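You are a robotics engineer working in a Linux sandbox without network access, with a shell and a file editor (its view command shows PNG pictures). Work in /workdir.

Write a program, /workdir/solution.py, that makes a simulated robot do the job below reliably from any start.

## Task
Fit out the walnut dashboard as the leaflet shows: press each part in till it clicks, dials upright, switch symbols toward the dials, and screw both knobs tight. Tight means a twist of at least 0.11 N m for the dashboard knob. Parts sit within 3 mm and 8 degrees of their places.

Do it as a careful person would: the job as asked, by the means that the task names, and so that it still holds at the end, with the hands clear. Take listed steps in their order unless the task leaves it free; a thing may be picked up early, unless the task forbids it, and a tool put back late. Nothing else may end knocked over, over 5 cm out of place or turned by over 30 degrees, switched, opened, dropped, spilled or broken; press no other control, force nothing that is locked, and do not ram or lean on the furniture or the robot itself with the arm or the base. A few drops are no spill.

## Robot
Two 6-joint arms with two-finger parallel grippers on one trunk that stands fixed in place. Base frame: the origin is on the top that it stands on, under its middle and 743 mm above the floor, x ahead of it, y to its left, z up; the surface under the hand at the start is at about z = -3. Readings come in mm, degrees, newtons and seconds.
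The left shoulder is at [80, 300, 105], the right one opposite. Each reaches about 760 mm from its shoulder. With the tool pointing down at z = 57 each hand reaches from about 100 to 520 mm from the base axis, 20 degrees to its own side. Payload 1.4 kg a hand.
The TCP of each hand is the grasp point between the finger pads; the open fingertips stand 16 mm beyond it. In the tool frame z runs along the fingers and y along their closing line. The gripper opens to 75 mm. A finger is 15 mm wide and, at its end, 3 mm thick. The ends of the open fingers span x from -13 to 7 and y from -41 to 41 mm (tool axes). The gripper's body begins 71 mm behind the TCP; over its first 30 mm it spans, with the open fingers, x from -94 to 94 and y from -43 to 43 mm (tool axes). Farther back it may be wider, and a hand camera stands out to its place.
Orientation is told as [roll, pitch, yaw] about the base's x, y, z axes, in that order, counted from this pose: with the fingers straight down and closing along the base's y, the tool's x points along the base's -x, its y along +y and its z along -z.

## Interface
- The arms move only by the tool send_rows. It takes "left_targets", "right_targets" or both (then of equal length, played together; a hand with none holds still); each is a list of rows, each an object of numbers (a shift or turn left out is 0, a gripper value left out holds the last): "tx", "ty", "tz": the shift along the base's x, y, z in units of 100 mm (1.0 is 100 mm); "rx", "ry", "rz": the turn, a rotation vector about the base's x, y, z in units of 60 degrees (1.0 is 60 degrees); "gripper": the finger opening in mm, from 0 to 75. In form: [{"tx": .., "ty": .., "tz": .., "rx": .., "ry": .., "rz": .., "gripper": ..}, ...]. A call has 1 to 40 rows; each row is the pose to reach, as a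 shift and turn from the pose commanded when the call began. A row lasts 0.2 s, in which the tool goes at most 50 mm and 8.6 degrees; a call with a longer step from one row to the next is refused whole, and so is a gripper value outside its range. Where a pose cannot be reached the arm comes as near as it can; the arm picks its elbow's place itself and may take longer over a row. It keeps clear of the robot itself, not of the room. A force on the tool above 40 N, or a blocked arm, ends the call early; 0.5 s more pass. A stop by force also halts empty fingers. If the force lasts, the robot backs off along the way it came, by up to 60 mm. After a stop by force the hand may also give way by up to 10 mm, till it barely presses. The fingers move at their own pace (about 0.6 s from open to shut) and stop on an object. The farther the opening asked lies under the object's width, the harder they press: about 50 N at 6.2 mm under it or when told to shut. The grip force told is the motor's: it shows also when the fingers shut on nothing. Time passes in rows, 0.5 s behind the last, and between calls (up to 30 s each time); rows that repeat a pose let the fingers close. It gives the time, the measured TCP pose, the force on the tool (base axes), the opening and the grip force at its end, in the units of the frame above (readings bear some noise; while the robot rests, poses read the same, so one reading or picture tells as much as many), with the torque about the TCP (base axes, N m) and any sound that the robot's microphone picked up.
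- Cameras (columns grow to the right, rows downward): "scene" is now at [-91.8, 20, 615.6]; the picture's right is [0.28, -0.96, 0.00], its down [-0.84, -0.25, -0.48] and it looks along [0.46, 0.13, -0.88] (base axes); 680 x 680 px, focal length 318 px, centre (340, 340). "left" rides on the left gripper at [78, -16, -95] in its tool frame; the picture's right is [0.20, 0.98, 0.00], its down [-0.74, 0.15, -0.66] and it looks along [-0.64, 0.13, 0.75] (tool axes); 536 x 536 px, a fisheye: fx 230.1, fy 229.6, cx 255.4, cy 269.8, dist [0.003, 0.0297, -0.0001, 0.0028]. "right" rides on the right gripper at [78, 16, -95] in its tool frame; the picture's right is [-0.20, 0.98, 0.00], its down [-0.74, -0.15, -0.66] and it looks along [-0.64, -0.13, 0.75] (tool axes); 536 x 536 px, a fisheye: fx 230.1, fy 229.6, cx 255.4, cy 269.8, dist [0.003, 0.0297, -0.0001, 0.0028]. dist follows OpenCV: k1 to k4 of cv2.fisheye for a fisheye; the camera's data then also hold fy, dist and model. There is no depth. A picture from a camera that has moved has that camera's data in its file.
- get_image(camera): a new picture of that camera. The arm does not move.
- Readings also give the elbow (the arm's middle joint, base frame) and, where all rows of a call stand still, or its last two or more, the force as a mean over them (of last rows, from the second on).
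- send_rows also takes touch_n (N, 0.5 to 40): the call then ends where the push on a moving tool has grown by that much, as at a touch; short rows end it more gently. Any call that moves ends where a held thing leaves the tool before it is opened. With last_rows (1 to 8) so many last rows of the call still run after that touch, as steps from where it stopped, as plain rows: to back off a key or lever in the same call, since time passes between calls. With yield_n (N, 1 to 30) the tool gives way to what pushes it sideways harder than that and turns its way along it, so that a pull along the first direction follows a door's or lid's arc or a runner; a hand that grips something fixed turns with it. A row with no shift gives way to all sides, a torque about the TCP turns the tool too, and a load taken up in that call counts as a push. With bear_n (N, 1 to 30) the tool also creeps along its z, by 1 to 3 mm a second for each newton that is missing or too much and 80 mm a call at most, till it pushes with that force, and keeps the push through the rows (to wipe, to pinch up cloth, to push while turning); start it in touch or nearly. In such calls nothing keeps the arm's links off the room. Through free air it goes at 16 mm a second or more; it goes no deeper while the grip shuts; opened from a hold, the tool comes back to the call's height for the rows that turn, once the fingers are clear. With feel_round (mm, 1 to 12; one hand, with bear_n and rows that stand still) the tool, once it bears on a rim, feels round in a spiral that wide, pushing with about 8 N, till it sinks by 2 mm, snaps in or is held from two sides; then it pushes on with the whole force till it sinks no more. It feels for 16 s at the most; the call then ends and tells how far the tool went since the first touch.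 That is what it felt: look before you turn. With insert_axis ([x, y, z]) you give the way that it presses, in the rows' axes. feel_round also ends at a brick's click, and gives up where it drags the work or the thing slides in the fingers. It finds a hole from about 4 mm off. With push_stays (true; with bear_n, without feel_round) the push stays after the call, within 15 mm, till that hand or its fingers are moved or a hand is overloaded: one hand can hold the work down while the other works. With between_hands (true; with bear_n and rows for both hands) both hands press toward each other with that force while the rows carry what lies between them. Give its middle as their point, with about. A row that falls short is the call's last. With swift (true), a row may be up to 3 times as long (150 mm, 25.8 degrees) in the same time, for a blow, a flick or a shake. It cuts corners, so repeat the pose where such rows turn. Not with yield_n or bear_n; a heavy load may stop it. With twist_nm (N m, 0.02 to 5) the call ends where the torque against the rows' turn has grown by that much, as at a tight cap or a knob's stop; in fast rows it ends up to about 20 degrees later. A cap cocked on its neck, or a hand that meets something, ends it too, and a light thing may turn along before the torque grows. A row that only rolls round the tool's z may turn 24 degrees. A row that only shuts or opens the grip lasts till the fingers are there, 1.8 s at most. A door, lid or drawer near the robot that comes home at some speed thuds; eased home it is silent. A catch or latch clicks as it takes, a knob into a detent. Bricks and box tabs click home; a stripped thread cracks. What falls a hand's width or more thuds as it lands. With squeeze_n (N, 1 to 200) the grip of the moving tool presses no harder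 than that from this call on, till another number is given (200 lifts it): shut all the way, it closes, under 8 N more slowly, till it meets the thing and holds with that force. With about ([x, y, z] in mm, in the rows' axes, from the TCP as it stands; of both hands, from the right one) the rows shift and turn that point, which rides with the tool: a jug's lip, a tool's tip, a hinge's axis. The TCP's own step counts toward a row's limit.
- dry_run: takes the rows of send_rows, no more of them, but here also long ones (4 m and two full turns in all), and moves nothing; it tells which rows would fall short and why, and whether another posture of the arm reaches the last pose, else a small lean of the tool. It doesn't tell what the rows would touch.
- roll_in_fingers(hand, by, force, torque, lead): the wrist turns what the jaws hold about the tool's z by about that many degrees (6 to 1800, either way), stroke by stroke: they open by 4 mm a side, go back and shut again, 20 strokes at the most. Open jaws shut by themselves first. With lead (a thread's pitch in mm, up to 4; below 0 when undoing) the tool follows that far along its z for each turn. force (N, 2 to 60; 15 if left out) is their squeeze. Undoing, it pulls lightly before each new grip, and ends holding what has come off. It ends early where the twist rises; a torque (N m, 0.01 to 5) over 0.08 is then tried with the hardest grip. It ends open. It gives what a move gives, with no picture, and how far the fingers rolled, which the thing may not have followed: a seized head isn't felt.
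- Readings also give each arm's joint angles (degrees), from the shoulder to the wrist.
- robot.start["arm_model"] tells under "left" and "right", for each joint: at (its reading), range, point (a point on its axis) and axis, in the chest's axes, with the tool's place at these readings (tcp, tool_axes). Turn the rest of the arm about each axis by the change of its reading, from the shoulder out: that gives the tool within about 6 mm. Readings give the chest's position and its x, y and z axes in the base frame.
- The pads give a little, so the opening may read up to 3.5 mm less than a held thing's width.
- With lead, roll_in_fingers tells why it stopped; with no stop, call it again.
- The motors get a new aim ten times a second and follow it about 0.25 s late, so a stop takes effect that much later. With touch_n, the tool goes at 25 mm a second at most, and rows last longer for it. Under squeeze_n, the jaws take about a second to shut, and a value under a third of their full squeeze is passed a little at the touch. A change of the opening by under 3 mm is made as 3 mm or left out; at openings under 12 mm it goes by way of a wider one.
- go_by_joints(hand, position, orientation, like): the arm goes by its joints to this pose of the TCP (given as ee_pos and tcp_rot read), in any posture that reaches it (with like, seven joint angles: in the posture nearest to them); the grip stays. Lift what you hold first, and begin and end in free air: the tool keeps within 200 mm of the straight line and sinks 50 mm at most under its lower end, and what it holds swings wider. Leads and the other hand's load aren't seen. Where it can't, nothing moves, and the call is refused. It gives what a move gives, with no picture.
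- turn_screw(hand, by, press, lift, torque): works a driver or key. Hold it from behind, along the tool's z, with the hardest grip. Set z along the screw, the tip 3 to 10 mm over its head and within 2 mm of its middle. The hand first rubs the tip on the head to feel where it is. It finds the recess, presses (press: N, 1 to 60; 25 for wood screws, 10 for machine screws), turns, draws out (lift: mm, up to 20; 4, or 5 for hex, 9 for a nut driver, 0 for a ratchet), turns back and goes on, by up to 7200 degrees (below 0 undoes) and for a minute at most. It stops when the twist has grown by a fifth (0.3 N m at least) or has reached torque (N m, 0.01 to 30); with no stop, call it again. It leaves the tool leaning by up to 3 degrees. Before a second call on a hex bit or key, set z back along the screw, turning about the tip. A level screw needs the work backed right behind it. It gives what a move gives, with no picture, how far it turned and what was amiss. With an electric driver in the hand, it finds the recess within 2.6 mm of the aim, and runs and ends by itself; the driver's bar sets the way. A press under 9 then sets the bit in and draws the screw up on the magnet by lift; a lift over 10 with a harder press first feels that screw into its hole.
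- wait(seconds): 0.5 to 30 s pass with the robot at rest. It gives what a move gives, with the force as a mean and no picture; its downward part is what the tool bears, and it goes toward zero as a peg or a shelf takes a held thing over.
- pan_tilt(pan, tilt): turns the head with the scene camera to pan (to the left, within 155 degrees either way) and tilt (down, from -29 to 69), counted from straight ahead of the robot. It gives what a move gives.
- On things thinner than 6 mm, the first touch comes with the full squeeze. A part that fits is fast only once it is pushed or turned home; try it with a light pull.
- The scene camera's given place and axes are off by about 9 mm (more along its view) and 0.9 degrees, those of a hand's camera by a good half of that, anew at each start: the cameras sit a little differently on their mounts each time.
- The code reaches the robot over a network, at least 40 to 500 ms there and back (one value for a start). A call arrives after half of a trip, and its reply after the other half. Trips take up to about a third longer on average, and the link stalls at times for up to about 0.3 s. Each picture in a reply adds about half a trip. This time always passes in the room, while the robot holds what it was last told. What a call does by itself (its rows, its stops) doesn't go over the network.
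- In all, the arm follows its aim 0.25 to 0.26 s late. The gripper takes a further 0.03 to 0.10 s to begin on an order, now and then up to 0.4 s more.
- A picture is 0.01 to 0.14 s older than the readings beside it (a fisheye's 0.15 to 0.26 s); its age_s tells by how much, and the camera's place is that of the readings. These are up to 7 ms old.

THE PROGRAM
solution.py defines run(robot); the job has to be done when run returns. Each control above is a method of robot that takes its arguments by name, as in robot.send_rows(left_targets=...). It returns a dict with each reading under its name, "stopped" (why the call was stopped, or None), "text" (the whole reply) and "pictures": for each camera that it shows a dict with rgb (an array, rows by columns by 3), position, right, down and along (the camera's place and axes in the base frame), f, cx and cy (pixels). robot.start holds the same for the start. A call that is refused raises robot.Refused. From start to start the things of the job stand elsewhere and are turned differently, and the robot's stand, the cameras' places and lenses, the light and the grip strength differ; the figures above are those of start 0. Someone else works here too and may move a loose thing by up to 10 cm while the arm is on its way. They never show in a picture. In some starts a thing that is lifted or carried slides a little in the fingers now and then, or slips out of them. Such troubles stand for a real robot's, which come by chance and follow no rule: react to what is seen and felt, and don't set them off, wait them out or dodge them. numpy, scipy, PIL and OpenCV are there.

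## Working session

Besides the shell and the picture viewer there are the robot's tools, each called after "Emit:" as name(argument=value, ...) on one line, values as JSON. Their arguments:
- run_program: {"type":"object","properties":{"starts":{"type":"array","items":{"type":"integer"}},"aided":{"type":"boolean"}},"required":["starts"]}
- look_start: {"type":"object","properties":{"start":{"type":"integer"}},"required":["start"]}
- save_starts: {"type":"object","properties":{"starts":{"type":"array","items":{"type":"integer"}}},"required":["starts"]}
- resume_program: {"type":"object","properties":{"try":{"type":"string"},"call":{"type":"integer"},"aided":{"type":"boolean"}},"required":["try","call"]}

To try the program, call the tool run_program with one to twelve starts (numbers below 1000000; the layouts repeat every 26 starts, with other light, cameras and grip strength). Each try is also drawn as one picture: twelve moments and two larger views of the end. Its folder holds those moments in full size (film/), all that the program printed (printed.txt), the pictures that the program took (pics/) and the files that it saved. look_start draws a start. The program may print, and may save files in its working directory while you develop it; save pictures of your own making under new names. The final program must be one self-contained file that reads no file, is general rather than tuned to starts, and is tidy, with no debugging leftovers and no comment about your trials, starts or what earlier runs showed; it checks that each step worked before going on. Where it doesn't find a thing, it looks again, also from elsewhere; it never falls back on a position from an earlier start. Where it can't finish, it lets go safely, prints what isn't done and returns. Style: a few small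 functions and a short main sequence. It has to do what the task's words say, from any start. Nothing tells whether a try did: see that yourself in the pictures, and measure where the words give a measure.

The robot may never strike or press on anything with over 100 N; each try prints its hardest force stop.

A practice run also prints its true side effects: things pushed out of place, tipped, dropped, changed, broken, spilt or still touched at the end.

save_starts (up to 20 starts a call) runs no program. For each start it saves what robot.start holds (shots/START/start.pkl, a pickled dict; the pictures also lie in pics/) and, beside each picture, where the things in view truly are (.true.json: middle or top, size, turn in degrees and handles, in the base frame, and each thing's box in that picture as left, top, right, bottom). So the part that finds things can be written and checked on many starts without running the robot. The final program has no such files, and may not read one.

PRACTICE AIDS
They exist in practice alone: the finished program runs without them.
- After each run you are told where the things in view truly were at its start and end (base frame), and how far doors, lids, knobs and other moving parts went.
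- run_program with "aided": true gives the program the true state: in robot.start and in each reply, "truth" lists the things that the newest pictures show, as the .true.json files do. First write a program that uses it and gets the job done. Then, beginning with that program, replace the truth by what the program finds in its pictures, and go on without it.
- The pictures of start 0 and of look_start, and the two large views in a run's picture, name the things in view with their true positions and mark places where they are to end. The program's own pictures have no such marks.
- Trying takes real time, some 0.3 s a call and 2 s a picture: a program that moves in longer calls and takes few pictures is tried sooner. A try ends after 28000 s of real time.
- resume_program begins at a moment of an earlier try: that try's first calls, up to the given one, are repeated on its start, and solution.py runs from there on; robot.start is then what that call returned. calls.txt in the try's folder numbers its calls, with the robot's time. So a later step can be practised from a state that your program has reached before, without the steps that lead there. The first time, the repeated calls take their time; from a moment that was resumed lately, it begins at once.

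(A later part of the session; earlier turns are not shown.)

```bash
cd /workdir/dev; cat src/60_cell.py
```

```text
# ---------------------------------------------------------------- the workplace

class Cell:
    """The two arms and what is known of the things around them."""

    def __init__(self, robot):
        self.robot = robot
        self.arms = [Arm(robot, "left"), Arm(robot, "right")]
        self.random = np.random.default_rng(0)
        self.panel = shift(320, 0, PANEL_HEIGHT - 4) @ turn(Z, -90 * DEG)  # where the search for it begins
        self.leaflet = None
        self.sightings = {arm: [] for arm in self.arms}
        self.parts = []

    @property
    def table(self):
        return self.panel[2, 3] - PANEL_HEIGHT

    def ground(self, point):
        """The place under a point, on the panel or on the table."""
        over_panel = (abs(carry(inv(self.panel), point)[:2]) < PANEL_HALF).all()
        return np.r_[point[:2], self.table + PANEL_HEIGHT * over_panel]

    def bench(self, step):
        """A grid over the table round the dashboard."""
        xs, ys = (np.arange(-half, half + 1, step) for half in BENCH_HALF)
        return carry(self.panel @ shift(z=-PANEL_HEIGHT), plane(xs, ys))

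    def screens(self):
        """The big things, which hide what is behind them; wide bounds till they are found."""
        posts = [arm.boxes()[0] for arm in self.arms] + [Box(turn(Y, -12 * DEG) @ shift(z=300), (40, 40, 300), 30)]
        if self.leaflet is None:
            return [Box(shift(320, 0, 40), (140, 480, 55)), Box(shift(690, 0, 140), (200, 520, 140)), *posts]
        sheet = self.leaflet @ turn(X, -LEAFLET_LEAN) @ shift(0, 4, LEAFLET_LENGTH / 2)
        return [Box(self.panel @ shift(z=-PANEL_HEIGHT / 2), (*PANEL_HALF, PANEL_HEIGHT / 2 - 0.5)),
                Box(self.panel @ shift(z=6 - PANEL_HEIGHT), (PANEL_HALF[0] + 12, PANEL_HALF[1] + 3, 6)),
                Box(sheet, (LEAFLET_HALF, 4, LEAFLET_LENGTH / 2)), *posts]

    def fixtures(self):
        """What stands on the table for good: the dashboard, the leaflet, the shoulders and the head's post."""
        boxes = self.screens() + [Box(shift(z=self.table + 20), (60, 60, 20), 60)]
        if self.leaflet is not None:
            boxes += [Box(self.leaflet @ shift(0, 92, 6), (LEAFLET_HALF + 4, 100, 6)),
                      Box(self.leaflet @ shift(0, 130, 50), (LEAFLET_HALF, 65, 50))]
            boxes += [Box(self.panel @ shift(*stud, 0), (9, 9, STUD_HEIGHT), 9) for stud in STUDS]
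        return boxes

    def feet(self):
        return [Box(shift(*arm.true_base()[:2, 3], self.table), (45, 112, 3)) for arm in self.arms]

    def placed(self):
        return [part for part in self.parts if part.pose is not None and all(part is not arm.held for arm in self.arms)]

    def other(self, arm):
        return self.arms[arm is self.arms[0]]

    def part_boxes(self, without=None):
        return [part.box() for part in self.placed() if part is not without]

    def obstacles(self, arm, without=None, now=False):
        """All that the arm has to keep clear of, but the table; now, or once an idle other arm is at rest."""
        other, boxes = self.other(arm), self.fixtures() + self.feet() + self.part_boxes(without)
        return boxes + other.boxes(other.q if now or other.held else other.rest)[1:]

    def gaps(self, arm, q, boxes, width, at_work=False):
        """The arm's room: to the boxes, to the table and to itself.

        On the move only a third of its height counts, as loose things may have been shifted under it.
        At work its load is left out, and a margin is kept that shrinks toward the fingertips.
        """
        centres, radii = arm.balls(q, width, not at_work)
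        radii = radii + at_work * np.clip(radii / 3, 1.5, 4)
        height = (centres[..., 2] - radii).min(-1) - self.table
        return np.stack([clearance(centres, radii, boxes), height / (1 if at_work else 3), arm.self_gap(q)], -1)

    def route(self, arm, goal, width):
        """Joint stations of a short clear way to the goal, or None."""
        boxes = self.obstacles(arm, now=True)
        ends = np.array([arm.q, goal])
        end_gaps, end_places, tools = self.gaps(arm, ends, boxes, width), arm.balls(ends, width)[0], arm.links(ends)[-1]

        def clear(a, b, step=0):
            """The room has to grow away from tight ends, and a load to stay low; less so as the search goes on."""
            q = np.linspace(a, b, int(abs(b - a).max() / (2 * DEG)) + 3)
            places = arm.balls(q, width)[0]
            if arm.held and places[:, -1, 2].max() > 200 + step / 2:
                return False
            away = norm(places[:, None] - end_places, axis=-1).max(-1, keepdims=True)
            needed = np.minimum(20, (end_gaps - 2 + away / (10 + step / 40)).min(1))
            return (self.gaps(arm, q, boxes, width) > needed).all()

        if clear(*ends):
            return [goal]
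        for height in range(60, 220, 20):  # up, across and down
            way = [ends[0], *arm.joints(shift(z=np.maximum(0, height - tools[:, 2, 3])) @ tools, 0), goal]
            if np.isfinite(way).all() and all(map(clear, way, way[1:])):
                return way[1:]
        return self.random_route(ends, clear)

    def random_route(self, ends, clear):
        """Grow clear ways from both ends till two of them can be joined."""
        trees = [[[end]] for end in ends]
        limits = np.maximum(LOW, [-9, -9, STRETCHED, -9, -9, -9]) + 4 * DEG, HIGH - 4 * DEG
        for step in range(2000):
            own, opposite = trees[step % 2], trees[1 - step % 2]
            path = own[int(len(own) * self.random.uniform() ** 2)]
            stray = self.random.normal([0, -0.4, -0.3, 0.3, 0, 0], 0.5)
            stray *= self.random.uniform(0, min(0.1 + step / 100, 0.8))
            via = np.clip(path[-1] + stray + self.random.uniform(0, 0.4) ** 2 * (opposite[0][0] - path[-1]), *limits)
            if clear(path[-1], via, step):
                own.append([*path, via])
                nearest = min(opposite, key=lambda path: norm(path[-1] - via))
                if clear(via, nearest[-1], step):
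                    way = own[-1] + nearest[::-1]
                    return way[-2::-1] if step % 2 else way[1:]
        return None

    def travel(self, arm, goal, gripper=None):
        """Take the arm to joint angles by a clear way, an idle other arm out of it."""
        other = self.other(arm)
        if goal is not arm.rest and not other.held and abs(other.q - other.rest).max() > 5 * DEG:
            self.travel(other, other.rest)
        stations = np.isfinite(goal).all() and self.route(arm, goal, arm.width if gripper is None else gripper)
        if not stations:
            raise Setback("no clear way")
        arm.sweep(stations, gripper)

    def snap(self, arm):
        picture = self.robot.get_image(camera=arm.name)["pictures"][arm.name]
        arm.follow(camera_pose(picture) @ inv(arm.mount))
        other = self.other(arm)
        links = arm.boxes()[:2] + other.boxes()[:3 if other.held else 4]
        return View(arm, picture["rgb"], links + (self.screens() if self.leaflet is not None else []),
                    [arm, other] if other.held else [arm])

    def viewpoints(self, arm, target, distances, least_pitch=110 * DEG, count=6000):
        """Clear postures that show the target, with the camera's offset from it in each."""
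        q = self.random.uniform(LOW, HIGH, (count, 6))
        q[:, 0] = np.arctan2(*(target - arm.base[:3, 3])[1::-1]) + self.random.uniform(-0.6, 0.6, count)
        q[:, 1:4] = self.random.uniform(least_pitch, 215 * DEG, (count, 1)) / 3
        cameras = chain(arm.base, q)[-1] @ arm.true_mount()
        sight = self.random.uniform([-0.4, -0.65, 1], [0.4, -0.25, 1], (count, 3))
        sight *= (self.random.uniform(*distances, count) / norm(sight, axis=1))[:, None]
        offsets = -np.einsum("nij,nj->ni", cameras[:, :3, :3], sight)
        cameras[:, :3, 3] = target + offsets
        q = arm.joints(cameras @ inv(arm.true_mount()), 4 * DEG)
        keep = np.isfinite(q[:, 0]) & (offsets[:, 2] > 0.4 * norm(offsets, axis=1))
        for box in self.screens() if self.leaflet is not None else []:
            keep &= ~box.blocks(target + [0, 0, 2], target + offsets)
        keep[keep] = self.gaps(arm, q[keep], self.obstacles(arm), OPEN).min(1) > 20
        return q[keep], offsets[keep]

    def look_from(self, arm, postures, costs):
        """A picture from the cheapest of the postures that can be got to."""
        for i in np.argsort(costs)[:3]:
            try:
                self.travel(arm, postures[i], OPEN)
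            except Setback:
                continue
            return self.snap(arm)
        return None

    def look_at(self, target, distances, earlier):
        """A picture of a place from above, unlike the earlier views, by the arm that gets the better one."""
        options = []
        for arm in self.arms:
            q, offsets = self.viewpoints(arm, target, distances)
            if len(q):
                far = norm(offsets, axis=1)
                costs = far / distances[0] - 3 * offsets[:, 2] / far + 0.15 * abs(q - arm.q).max(1)
                costs += sum(2 * np.exp(-norm(target + offsets - view.camera[:3, 3], axis=1) / 70) for view in earlier)
                options.append((arm, q, costs + norm(target - arm.base[:3, 3]) / 500))
        return self.look_from(*min(options, key=lambda option: option[2].min())) if options else None


# ---------------------------------------------------------------- calibration

def named_labels(cell, view, known):
    """The name plates in a view and their pixels. known: the panel's place is good to some millimetres."""
    points = find_labels(view, cell.panel, (260, 120) if known else (520, 220))
    misses = norm(points[:, None] - LABELS, axis=-1)
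    names = np.where(misses.min(1) < 8, misses.argmin(1), -1) if known else name_labels(points)
    return LABELS[names[names >= 0]], view.project(carry(cell.panel, points[names >= 0]))


def sight_labels(cell, view, known):
    plates, pixels = named_labels(cell, view, known)
    if len(plates) >= 3:
        cell.sightings[view.arm].append((view.q + view.arm.sag(view.q), plates, pixels))
    return len(plates) >= 3


def adjust(cell):
    """Fit the panel's pose and both arms' errors to all plates seen so far."""
    def misfit(values):
        cell.panel = shift(*values[:3]) @ turn(Z, values[3] * DEG)
        misses = [0.5 * values[4:], [(values[2] - PANEL_HEIGHT + 4) / 10]]
        for arm, errors in zip(cell.arms, values[4:].reshape(2, -1)):
            arm.errors = errors * ERROR_SPREAD
            if cell.sightings[arm]:
                q, plates, pixels = zip(*cell.sightings[arm])
                panels = inv(chain(arm.true_base(), q + arm.errors[:6])[-1] @ arm.true_mount()) @ cell.panel
                misses.append(arm.lens.project(np.vstack(list(map(carry, panels, plates)))) - np.vstack(pixels))
        return np.concatenate([np.ravel(miss) for miss in misses])

    errors = np.ravel([arm.errors / ERROR_SPREAD for arm in cell.arms])
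    place = np.r_[cell.panel[:3, 3], np.arctan2(*cell.panel[1::-1, 0]) / DEG]
    place = optimize.least_squares(lambda place: misfit(np.r_[place, errors]), place).x  # it may be far off at first
    misfit(optimize.least_squares(misfit, np.r_[place, errors], loss="soft_l1", max_nfev=60).x)


def calibrate(cell, arm, count):
    """Learn the arm's errors from that many sightings of the panel in unlike postures. Gives the new views."""
    views = []
    while len(cell.sightings[arm]) < count:
        if len(views) > 3 * count:
            raise Setback("the dashboard was not found")
        done = len(cell.sightings[arm])
        nearest = np.clip(carry(inv(cell.panel), arm.base[:3, 3])[0], -70, 70)
        target = carry(cell.panel, [nearest + cell.random.uniform(-60, 60), -25, 0])
        q, offsets = cell.viewpoints(arm, target, (200, 260) if done < 2 else (130, 270))
        steep = offsets[:, 2] / norm(offsets, axis=1)
        novelty = np.min([norm((q - view.q) * [2, 2, 2, 1.5, 1.5, 0.7], axis=1) for view in views] or [0 * steep], 0)
        view = cell.look_from(arm, q, 0.15 * abs(q - arm.q).max(1) - novelty - (30 if done < 2 else 2) * steep)
        views.append(view or cell.snap(arm))
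        if view and sight_labels(cell, view, done >= 4):
            adjust(cell)
    return views


def find_leaflet(cell, views):
    """The pose of the leaflet's lower edge, from its drawings; None if the views don't show it."""
    page = plane(np.arange(-200, 201, 8), np.arange(15, 276, 8))
    inside = [Box(shift(x, y) @ turn(Z, slant * DEG), (width / 2, height / 2, 99)).distance(page)
              for x, y, width, height, slant in DRAWINGS]
    ink, page = np.clip(0.5 - np.min(inside, 0) / 8, 0, 1), carry(turn(X, np.pi / 2 - LEAFLET_LEAN), page)

    def pose(x, y, spin):
        return cell.panel @ shift(x, y, -PANEL_HEIGHT) @ turn(Z, spin * DEG)

    def likeness(view, points):
        seen = view.shows(points)
        blue = sample(view.rgb, view.project(points[seen]))[:, 2]
        return -np.corrcoef(blue, ink[seen])[0, 1] * seen.mean() if seen.sum() > 50 and np.ptp(blue) else 0

    def misfit(values):
        return -sum(likeness(view, carry(pose(*values), page)) for view in views)

    views = sorted(views, key=lambda view: view.shows(carry(pose(0, 200, 0), page)).sum())[-4:]
    bounds = [(-160, 160), (140, 260), (-16, 16)]
    found = optimize.differential_evolution(misfit, bounds, maxiter=30, seed=0, polish=False)
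    trace("leaflet", found.x, -found.fun)
    return pose(*found.x) if found.fun < -1.6 else None


def overlooks(cell, arm, spots):
    """Postures that look down from high up, their camera places, and which spots each would show."""
    q = cell.random.uniform(LOW + 4 * DEG, HIGH - 4 * DEG, (60000, 6))
    cameras = arm.links(q)[-1] @ arm.true_mount()
    keep = ((abs(cameras[:, 2, 3] - 360) < 70) & (cameras[:, 2, :3] @ [0, -0.34, 0.94] < -0.87)
            & (q[:, 2] > STRETCHED + 4 * DEG) & (abs(q[:, 0]) < 95 * DEG) & (q[:, 1] > -45 * DEG))
    keep[keep] = cell.gaps(arm, q[keep], cell.obstacles(arm), OPEN).min(1) > 40
    q, cameras = q[keep][:500], cameras[keep][:500]
    field, screens = open_field(arm.lens, [(inv(arm.true_mount()), OPEN)]), cell.screens()
    covers = sample(field, arm.lens.project(carry(inv(cameras), spots)), cv2.INTER_NEAREST) > 0
    for seen, eye in zip(covers, cameras[:, :3, 3]):
        seen &= (norm(spots - eye, axis=1) < SIGHT) & ~np.any([box.blocks(eye, spots) for box in screens], 0)
    return q, cameras[:, :3, 3], covers & (spots[:, 1] * arm.side > -60)


def peer(cell, spots):
    """Close pictures that show these spots, one by one from the dashboard outward."""
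    spots = spots[np.argsort(cell.screens()[0].distance(spots))]
    for _ in range(12):
        view = len(spots) and cell.look_at(spots[0], (170, 320), [])
        spots = spots[norm(spots - spots[:1], axis=1) > 45]
        if view:
            spots = spots[~view.covers(spots)]
            yield view


def survey(cell):
    """Pictures from high up of all the table within reach, and the spots that they show less than twice."""
    spots = cell.bench(20).reshape(-1, 3) + [0, 0, 3]
    reach = np.min([norm((spots - arm.base[:3, 3])[:, :2], axis=1) for arm in cell.arms], 0)
    spots = spots[(reach < 650) & (np.min([box.distance(spots) for box in cell.fixtures() + cell.feet()], 0) > 15)]
    need, views = np.full(len(spots), 2), []
    for arm in cell.arms[::-1]:
        q, eyes, covers = overlooks(cell, arm, spots)
        for _ in range(12):
            gain = covers @ np.maximum(need, 0) ** 2
            view = gain.max(initial=0) > 54 and cell.look_from(arm, q, -gain / (6 + abs(q - arm.q).max(1)))
            if view:
                views.append(view)
                sight_labels(cell, view, True)
                need = need - view.covers(spots)
                covers[norm(eyes - view.camera[:3, 3], axis=1) < 100] = False
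        greys = [sample(view.rgb, view.project(spots[view.shows(spots)])) for view in views if view.arm is arm]
        arm.grey = np.median(np.vstack(greys), 0).astype(np.float32) if greys else arm.grey
    adjust(cell)
    return [view.place() for view in views], spots[need > 0]
```

```bash
cd /workdir/dev; cat src/70_planning.py
```

```text
# ---------------------------------------------------------------- choosing grasps

GRIP_HEIGHT = {DIAL: 4.5, VENT: 4.5, LAMP: 5.5, SWITCH: 3.5, LIGHTER: 7.0, KNOB: 17.0}
FIT_LEAN = {DIAL: 41, VENT: 41, LAMP: 53, SWITCH: 25, LIGHTER: 25, KNOB: 25}  # degrees, of the hand over a hole
STANDOFF, PLAY = 35.0, 16.0  # how far off the hand stops first; how much wider than the part it opens
HOVER, DIP = 5.0, 10.0  # a part's height over its hole before it goes in; how deep it must go to stay
SHOVE = 48.0  # how far a part is pushed out of a corner at a time
SLACK, AWKWARD = 20.0, 6.5  # how far short of room poses are still rated in a corner; the cost where no margin is left

# A part's next move. grasp: the tool's pose in the part's frame; widths: what the grip may then read;
# goal: the part's pose to be, or None for any free spot.
Move = collections.namedtuple("Move", "arm grasp opening widths goal home")
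# A push on a part. grasp: the tool's pose in the pusher's frame; tools: its poses on the way; goal: the part's pose.
Shove = collections.namedtuple("Shove", "cost grasp tools goal")


def regular_move(arm, grasp, width, goal, home):
    return Move(arm, grasp, min(width + PLAY, OPEN), (width - 4, width + 2), goal, home)


def grasps_of(shape):
    """The ways to hold a shape: tool poses in its frame, widths, and whether it can be fitted from them."""
    spin, pitch = DEG * grid(range(0, 360, 90 if shape.oblong else 15), range(-180, 180, 4)).T
    pinch = DOWN @ shift(*-PINCH)
    by_head = shift(z=GRIP_HEIGHT[shape]) @ turn(Z, spin) @ turn(Y, pitch) @ pinch
    by_stem = shift(z=shape.bottom + 6 - GRIP_HEIGHT[shape]) @ by_head
    by_ends = shift(*shape.middle) @ turn(Z, pitch) @ turn(X, spin) @ pinch
    low, endwise = abs(pitch) > 120 * DEG, abs(np.sin(spin)) > 0.999
    longer = 2 * (shape.oblong or 0) * abs(np.cos(spin))
    widths = np.r_[2 * shape.half[0] + longer[~low], 2 * shape.r[2] + longer[low], [2 * shape.half[2]] * endwise.sum()]
    fitting = np.zeros(len(widths), bool)
    fitting[:(~low).sum()] = abs(pitch[~low]) < FIT_LEAN[shape] * DEG
    return np.concatenate([by_head[~low], by_stem[low], by_ends[endwise]]), widths, fitting


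def backed_off(tools, distance=STANDOFF):
    """Where the hand stands before it closes in on a part, and after it has let go."""
    way = np.array([0, 0, 0.5]) - 0.5 * tools[..., :3, 2]
    return shift(*np.moveaxis(distance * way, -1, 0)) @ tools


def entry(shape):
    """How far over its seat a part first meets its hole or stud."""
    return STUD_HEIGHT if shape is KNOB else -shape.bottom


def hand_costs(cell, arm, part, tools, openings, usable=True, slack=0.0):
    """How awkward each tool pose is for the arm, with the fingers that far open; infinite where it won't do.

    With slack, that much of the margins may be used up.
    """
    costs = np.full(tools.shape[:-2], np.inf)
    usable = usable & (tools[..., 2, 2] < -0.3) & (abs(tools[..., 2, 1]) < 0.3 + slack)
    tools, openings = tools[usable], np.broadcast_to(np.minimum(np.round(openings), OPEN), costs.shape)[usable]
    q, q_off = arm.joints(tools), arm.joints(backed_off(tools))
    gaps, boxes = np.where(np.isfinite(q[:, 0] + q_off[:, 0]), np.inf, -slack), cell.obstacles(arm, part)
    barred = np.zeros(len(q))
    for opening, angles in itertools.product(np.unique(openings), np.linspace(q, q_off, 3 if slack else 2)):
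        left = (gaps > -slack) & (openings == opening)
        room = cell.gaps(arm, angles[left], boxes, opening, at_work=True)
        gaps[left] = np.minimum(gaps[left], room.min(1) - slack * (room[:, 1] < 0))
        barred[left] += np.maximum(0, -room[:, 2])
    limit = np.c_[q - LOW, HIGH - q, (q[:, 2] - STRETCHED) / 4].min(1) / DEG
    again = sum(2 * np.exp(-norm((tools - tool) * [1.5, 1.5, 1.5, 0.01], axis=(1, 2))) for tool in part.mishaps)
    posture = 1 + tools[:, 2, 2] + 3 * abs(tools[:, 2, 1]) + 0.1 * abs(q[:, 5]) + 0.1 * abs(q[:, 2] - 100 * DEG)
    costs[usable] = np.where(gaps > -slack, posture + np.exp(-gaps / 3) + 3 * barred + 2 / limit + again, np.inf)
    return costs


def free_spots(cell, part, rests, count):
    """Random resting poses of the part on bare table."""
    spots = cell.bench(15)[5:-5, 5:-5].reshape(-1, 3)
    room = np.min([box.distance(spots) for box in cell.obstacles(cell.arms[0], part)], 0)
    reach = np.array([norm((spots - arm.base[:3, 3])[:, :2], axis=1) for arm in cell.arms])
    liking = (room > part.shape.half[1] + 14) * (abs(reach.min(0) - 335) < 165) * (1 + 5 * (reach.max(0) < 560))
    spots = cell.random.choice(spots, count, p=liking / liking.sum())
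    return shift(*spots.T) @ turn(Z, cell.random.uniform(-np.pi, np.pi, count)) @ cell.random.choice(rests, count)


def cheapest(cell, arms, rate, low, high):
    """By ever narrower random search: the least cost that rate(arm, values) gives, its arm and its other results."""
    results = []
    for arm in 3 * arms:
        values = cell.random.uniform(low, high, (4000, len(low)))
        for spread in 0.1 / 1.25 ** np.arange(12):
            costs, *others = rate(arm, *values.T)
            best = np.argsort(costs)[:np.clip(np.isfinite(costs).sum(), 1, 10)]
            results.append((costs[best[0]], arm, *(each[best[0]] for each in others)))
            values = cell.random.normal(values[np.resize(best, 300)], spread * np.subtract(high, low)).clip(low, high)
    return min(results, key=lambda result: result[0])


def slanted(spin, pitch, roll):
    return turn(Z, spin * DEG) @ turn(Y, pitch * DEG) @ turn(X, roll * DEG) @ DOWN


def plan_pinch(cell, part, pose):
    """The cost and the move to pinch a part anyhow, so as to bring it to open table."""
    centre, outline = carry(pose, part.shape.middle), carry(pose, part.shape.edges[::7])

    def rate(arm, x, y, z, spin, pitch, roll):
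        tools = shift(*centre) @ turn(Z, spin * DEG) @ shift(x, y, z) @ slanted(0, pitch, roll) @ shift(*-PINCH)
        openings = 4 * np.ceil(abs(carry(inv(tools), outline)[..., 1]).max(1) / 2 + 1.2)
        costs = hand_costs(cell, arm, part, tools, openings, openings < OPEN, SLACK)
        return costs + openings / 20 + (abs(x) + abs(y) / 2 + z) / 8, tools, openings

    highest = outline[:, 2].max() - centre[2] - 4.5
    low, high = (-7, -20, 0, -200, -66, -25), (7, 20, highest, 200, 66, 25)
    cost, arm, tool, opening = cheapest(cell, cell.arms, rate, low, high)
    return cost, Move(arm, inv(pose) @ tool, opening, (8, OPEN), None, False)


def plan_shove(cell, arm, part, pusher, heading):
    """How to shove a part with the stem of a shape that is held by its very end, at that angle to the panel."""
    frame = shift(*cell.ground(part.centre()) - cell.panel[:3, 3]) @ cell.panel @ turn(Z, heading * DEG)
    goal, boxes = shift(*SHOVE * frame[:3, 0]) @ part.pose, cell.obstacles(arm, part)
    if clearance(carry(goal, part.shape.edges), np.zeros(1), boxes) < -2:
        return Shove(np.inf, None, None, goal)
    stem = pusher.edges[pusher.edges[:, 2] < pusher.middle[2]][::11]
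    outline = carry(inv(frame) @ part.pose, part.shape.edges)
    behind, highest = outline[:, 0].min() - pusher.r[2], max(outline[:, 2].max() - 12, 5)

    def rate(_, run_up, y, z, tilt, *angles):
        grasps = shift(z=pusher.top - 3.5) @ slanted(0, 4 * np.round(tilt / 4), 0) @ shift(*-PINCH)
        tips, share = carry(inv(grasps), [0, 0, pusher.bottom]), np.array([[0], [0.5], [1]])
        tools = (frame @ shift(behind + share * SHOVE + (share - 1) * run_up, y)
                 @ slanted(*(angles[i] + share * angles[i + 3] for i in range(3))) @ shift(*-tips.T))
        tools[..., 2, 3] += frame[2, 3] + z - carry(tools @ inv(grasps), stem)[..., 2].min(-1)
        stems = carry(tools @ inv(grasps), stem)
        free = np.minimum(clearance(stems, np.zeros(1), boxes), part.box().distance(stems[0]).min(1)) > 2
        costs = hand_costs(cell, arm, part, tools, 2 * pusher.half[0], free, SLACK).max(0) + abs(y) / 5
        return costs, grasps, tools.swapaxes(0, 1)

    low, high = (2, -6, 4, -24, -200, -55, -40, -25, -20, -20), (20, 6, highest, 24, 200, 55, 40, 25, 20, 20)
    cost, _, grasp, tools = cheapest(cell, [arm], rate, low, high)
    onward = plan_pinch(cell, part, goal)[0] if cost < AWKWARD else np.inf
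    return Shove(cost + onward / 2 if onward < 4 * AWKWARD else np.inf, grasp, tools, goal)


def plan(cell, part, wielder=None, grasp=None):
    """The part's next move, straight home or by way of the table; None if the fingers cannot get round it.

    With a wielder, home is that arm's hand, in a grasp that leans like the given one.
    """
    grasps, widths, fitting = grasps_of(part.shape)
    keyed = part.shape in KEYED
    homes = cell.panel @ shift(*part.place) @ turn(Z, np.arange(0, 1 if keyed else 360, 15) * DEG)

    def costs(poses, usable=True):
        tools = poses[:, None] @ grasps
        return np.array([hand_costs(cell, arm, part, tools, widths + PLAY, usable) for arm in cell.arms])

    take, fit = costs(part.pose[None]), costs(shift(z=entry(part.shape) - DIP) @ homes, fitting)
    fit += np.maximum(0, 6 * grasps[:, 2, 0] - 0.5)  # leaning this way, the part's head hides its stem from the camera
    if part.shape is KNOB:  # the hand needs room for its strokes
        fit = ndimage.maximum_filter1d(fit, 5, 1, mode="wrap")
        fit += np.isinf(ndimage.maximum_filter1d(fit, 9, 1, mode="wrap")) / 2
    if wielder:
        homes, wielded = part.pose[None], [[fitting & (arm is wielder)] for arm in cell.arms]
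        fit = np.where(wielded, 60 * abs(grasps[:, 2, 0] - grasp[2, 0]) + widths / 50, np.inf)
    if not np.isfinite(fit.min()):
        raise Setback("no way to fit it")
    unread = np.inf if keyed and part.pose[2, 2] < 0.9 else 0  # its face is read once it stands
    goals, total = homes, take + fit + unread
    if total.min() > 4:
        rests = [rest for rest in part.shape.rests if rest[2, 2] > part.pose[2, 2] - 0.5]
        spots = free_spots(cell, part, rests, 200)
        here, home = part.pose[:3, 3], homes[0, :3, 3]
        detours = norm(spots[:, :3, 3] - here, axis=1) + norm(spots[:, :3, 3] - home, axis=1) - norm(home - here)
        put, onward = costs(spots) + detours[:, None] / 800, fit
        for _ in range(3):
            remaining = (put + onward.min(1, keepdims=True)).min((0, 2))
            onward = np.concatenate([fit, put + 2.5 + remaining[:, None]], 1)
        goals, total = np.concatenate([homes, spots]), np.concatenate([total, take + onward[:, len(homes):]], 1)
    if total.min() > (18 if part.pose[2, 2] < -0.9 else 14):
        cost, move = plan_pinch(cell, part, part.pose)
        trace("pinch", part, cost, move.arm.name)
        limit, part.pinch_limit = part.pinch_limit, AWKWARD / 2
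        return move if cost < limit else None
    arm, goal, best = np.unravel_index(total.argmin(), total.shape)
    trace("plan", part, cell.arms[arm].name, total.min(), widths[best], lean(part.pose @ grasps[best]), lean(goals[goal] @ grasps[best]), goals[goal])
    return regular_move(cell.arms[arm], grasps[best], widths[best], goals[goal], goal < len(homes))
```

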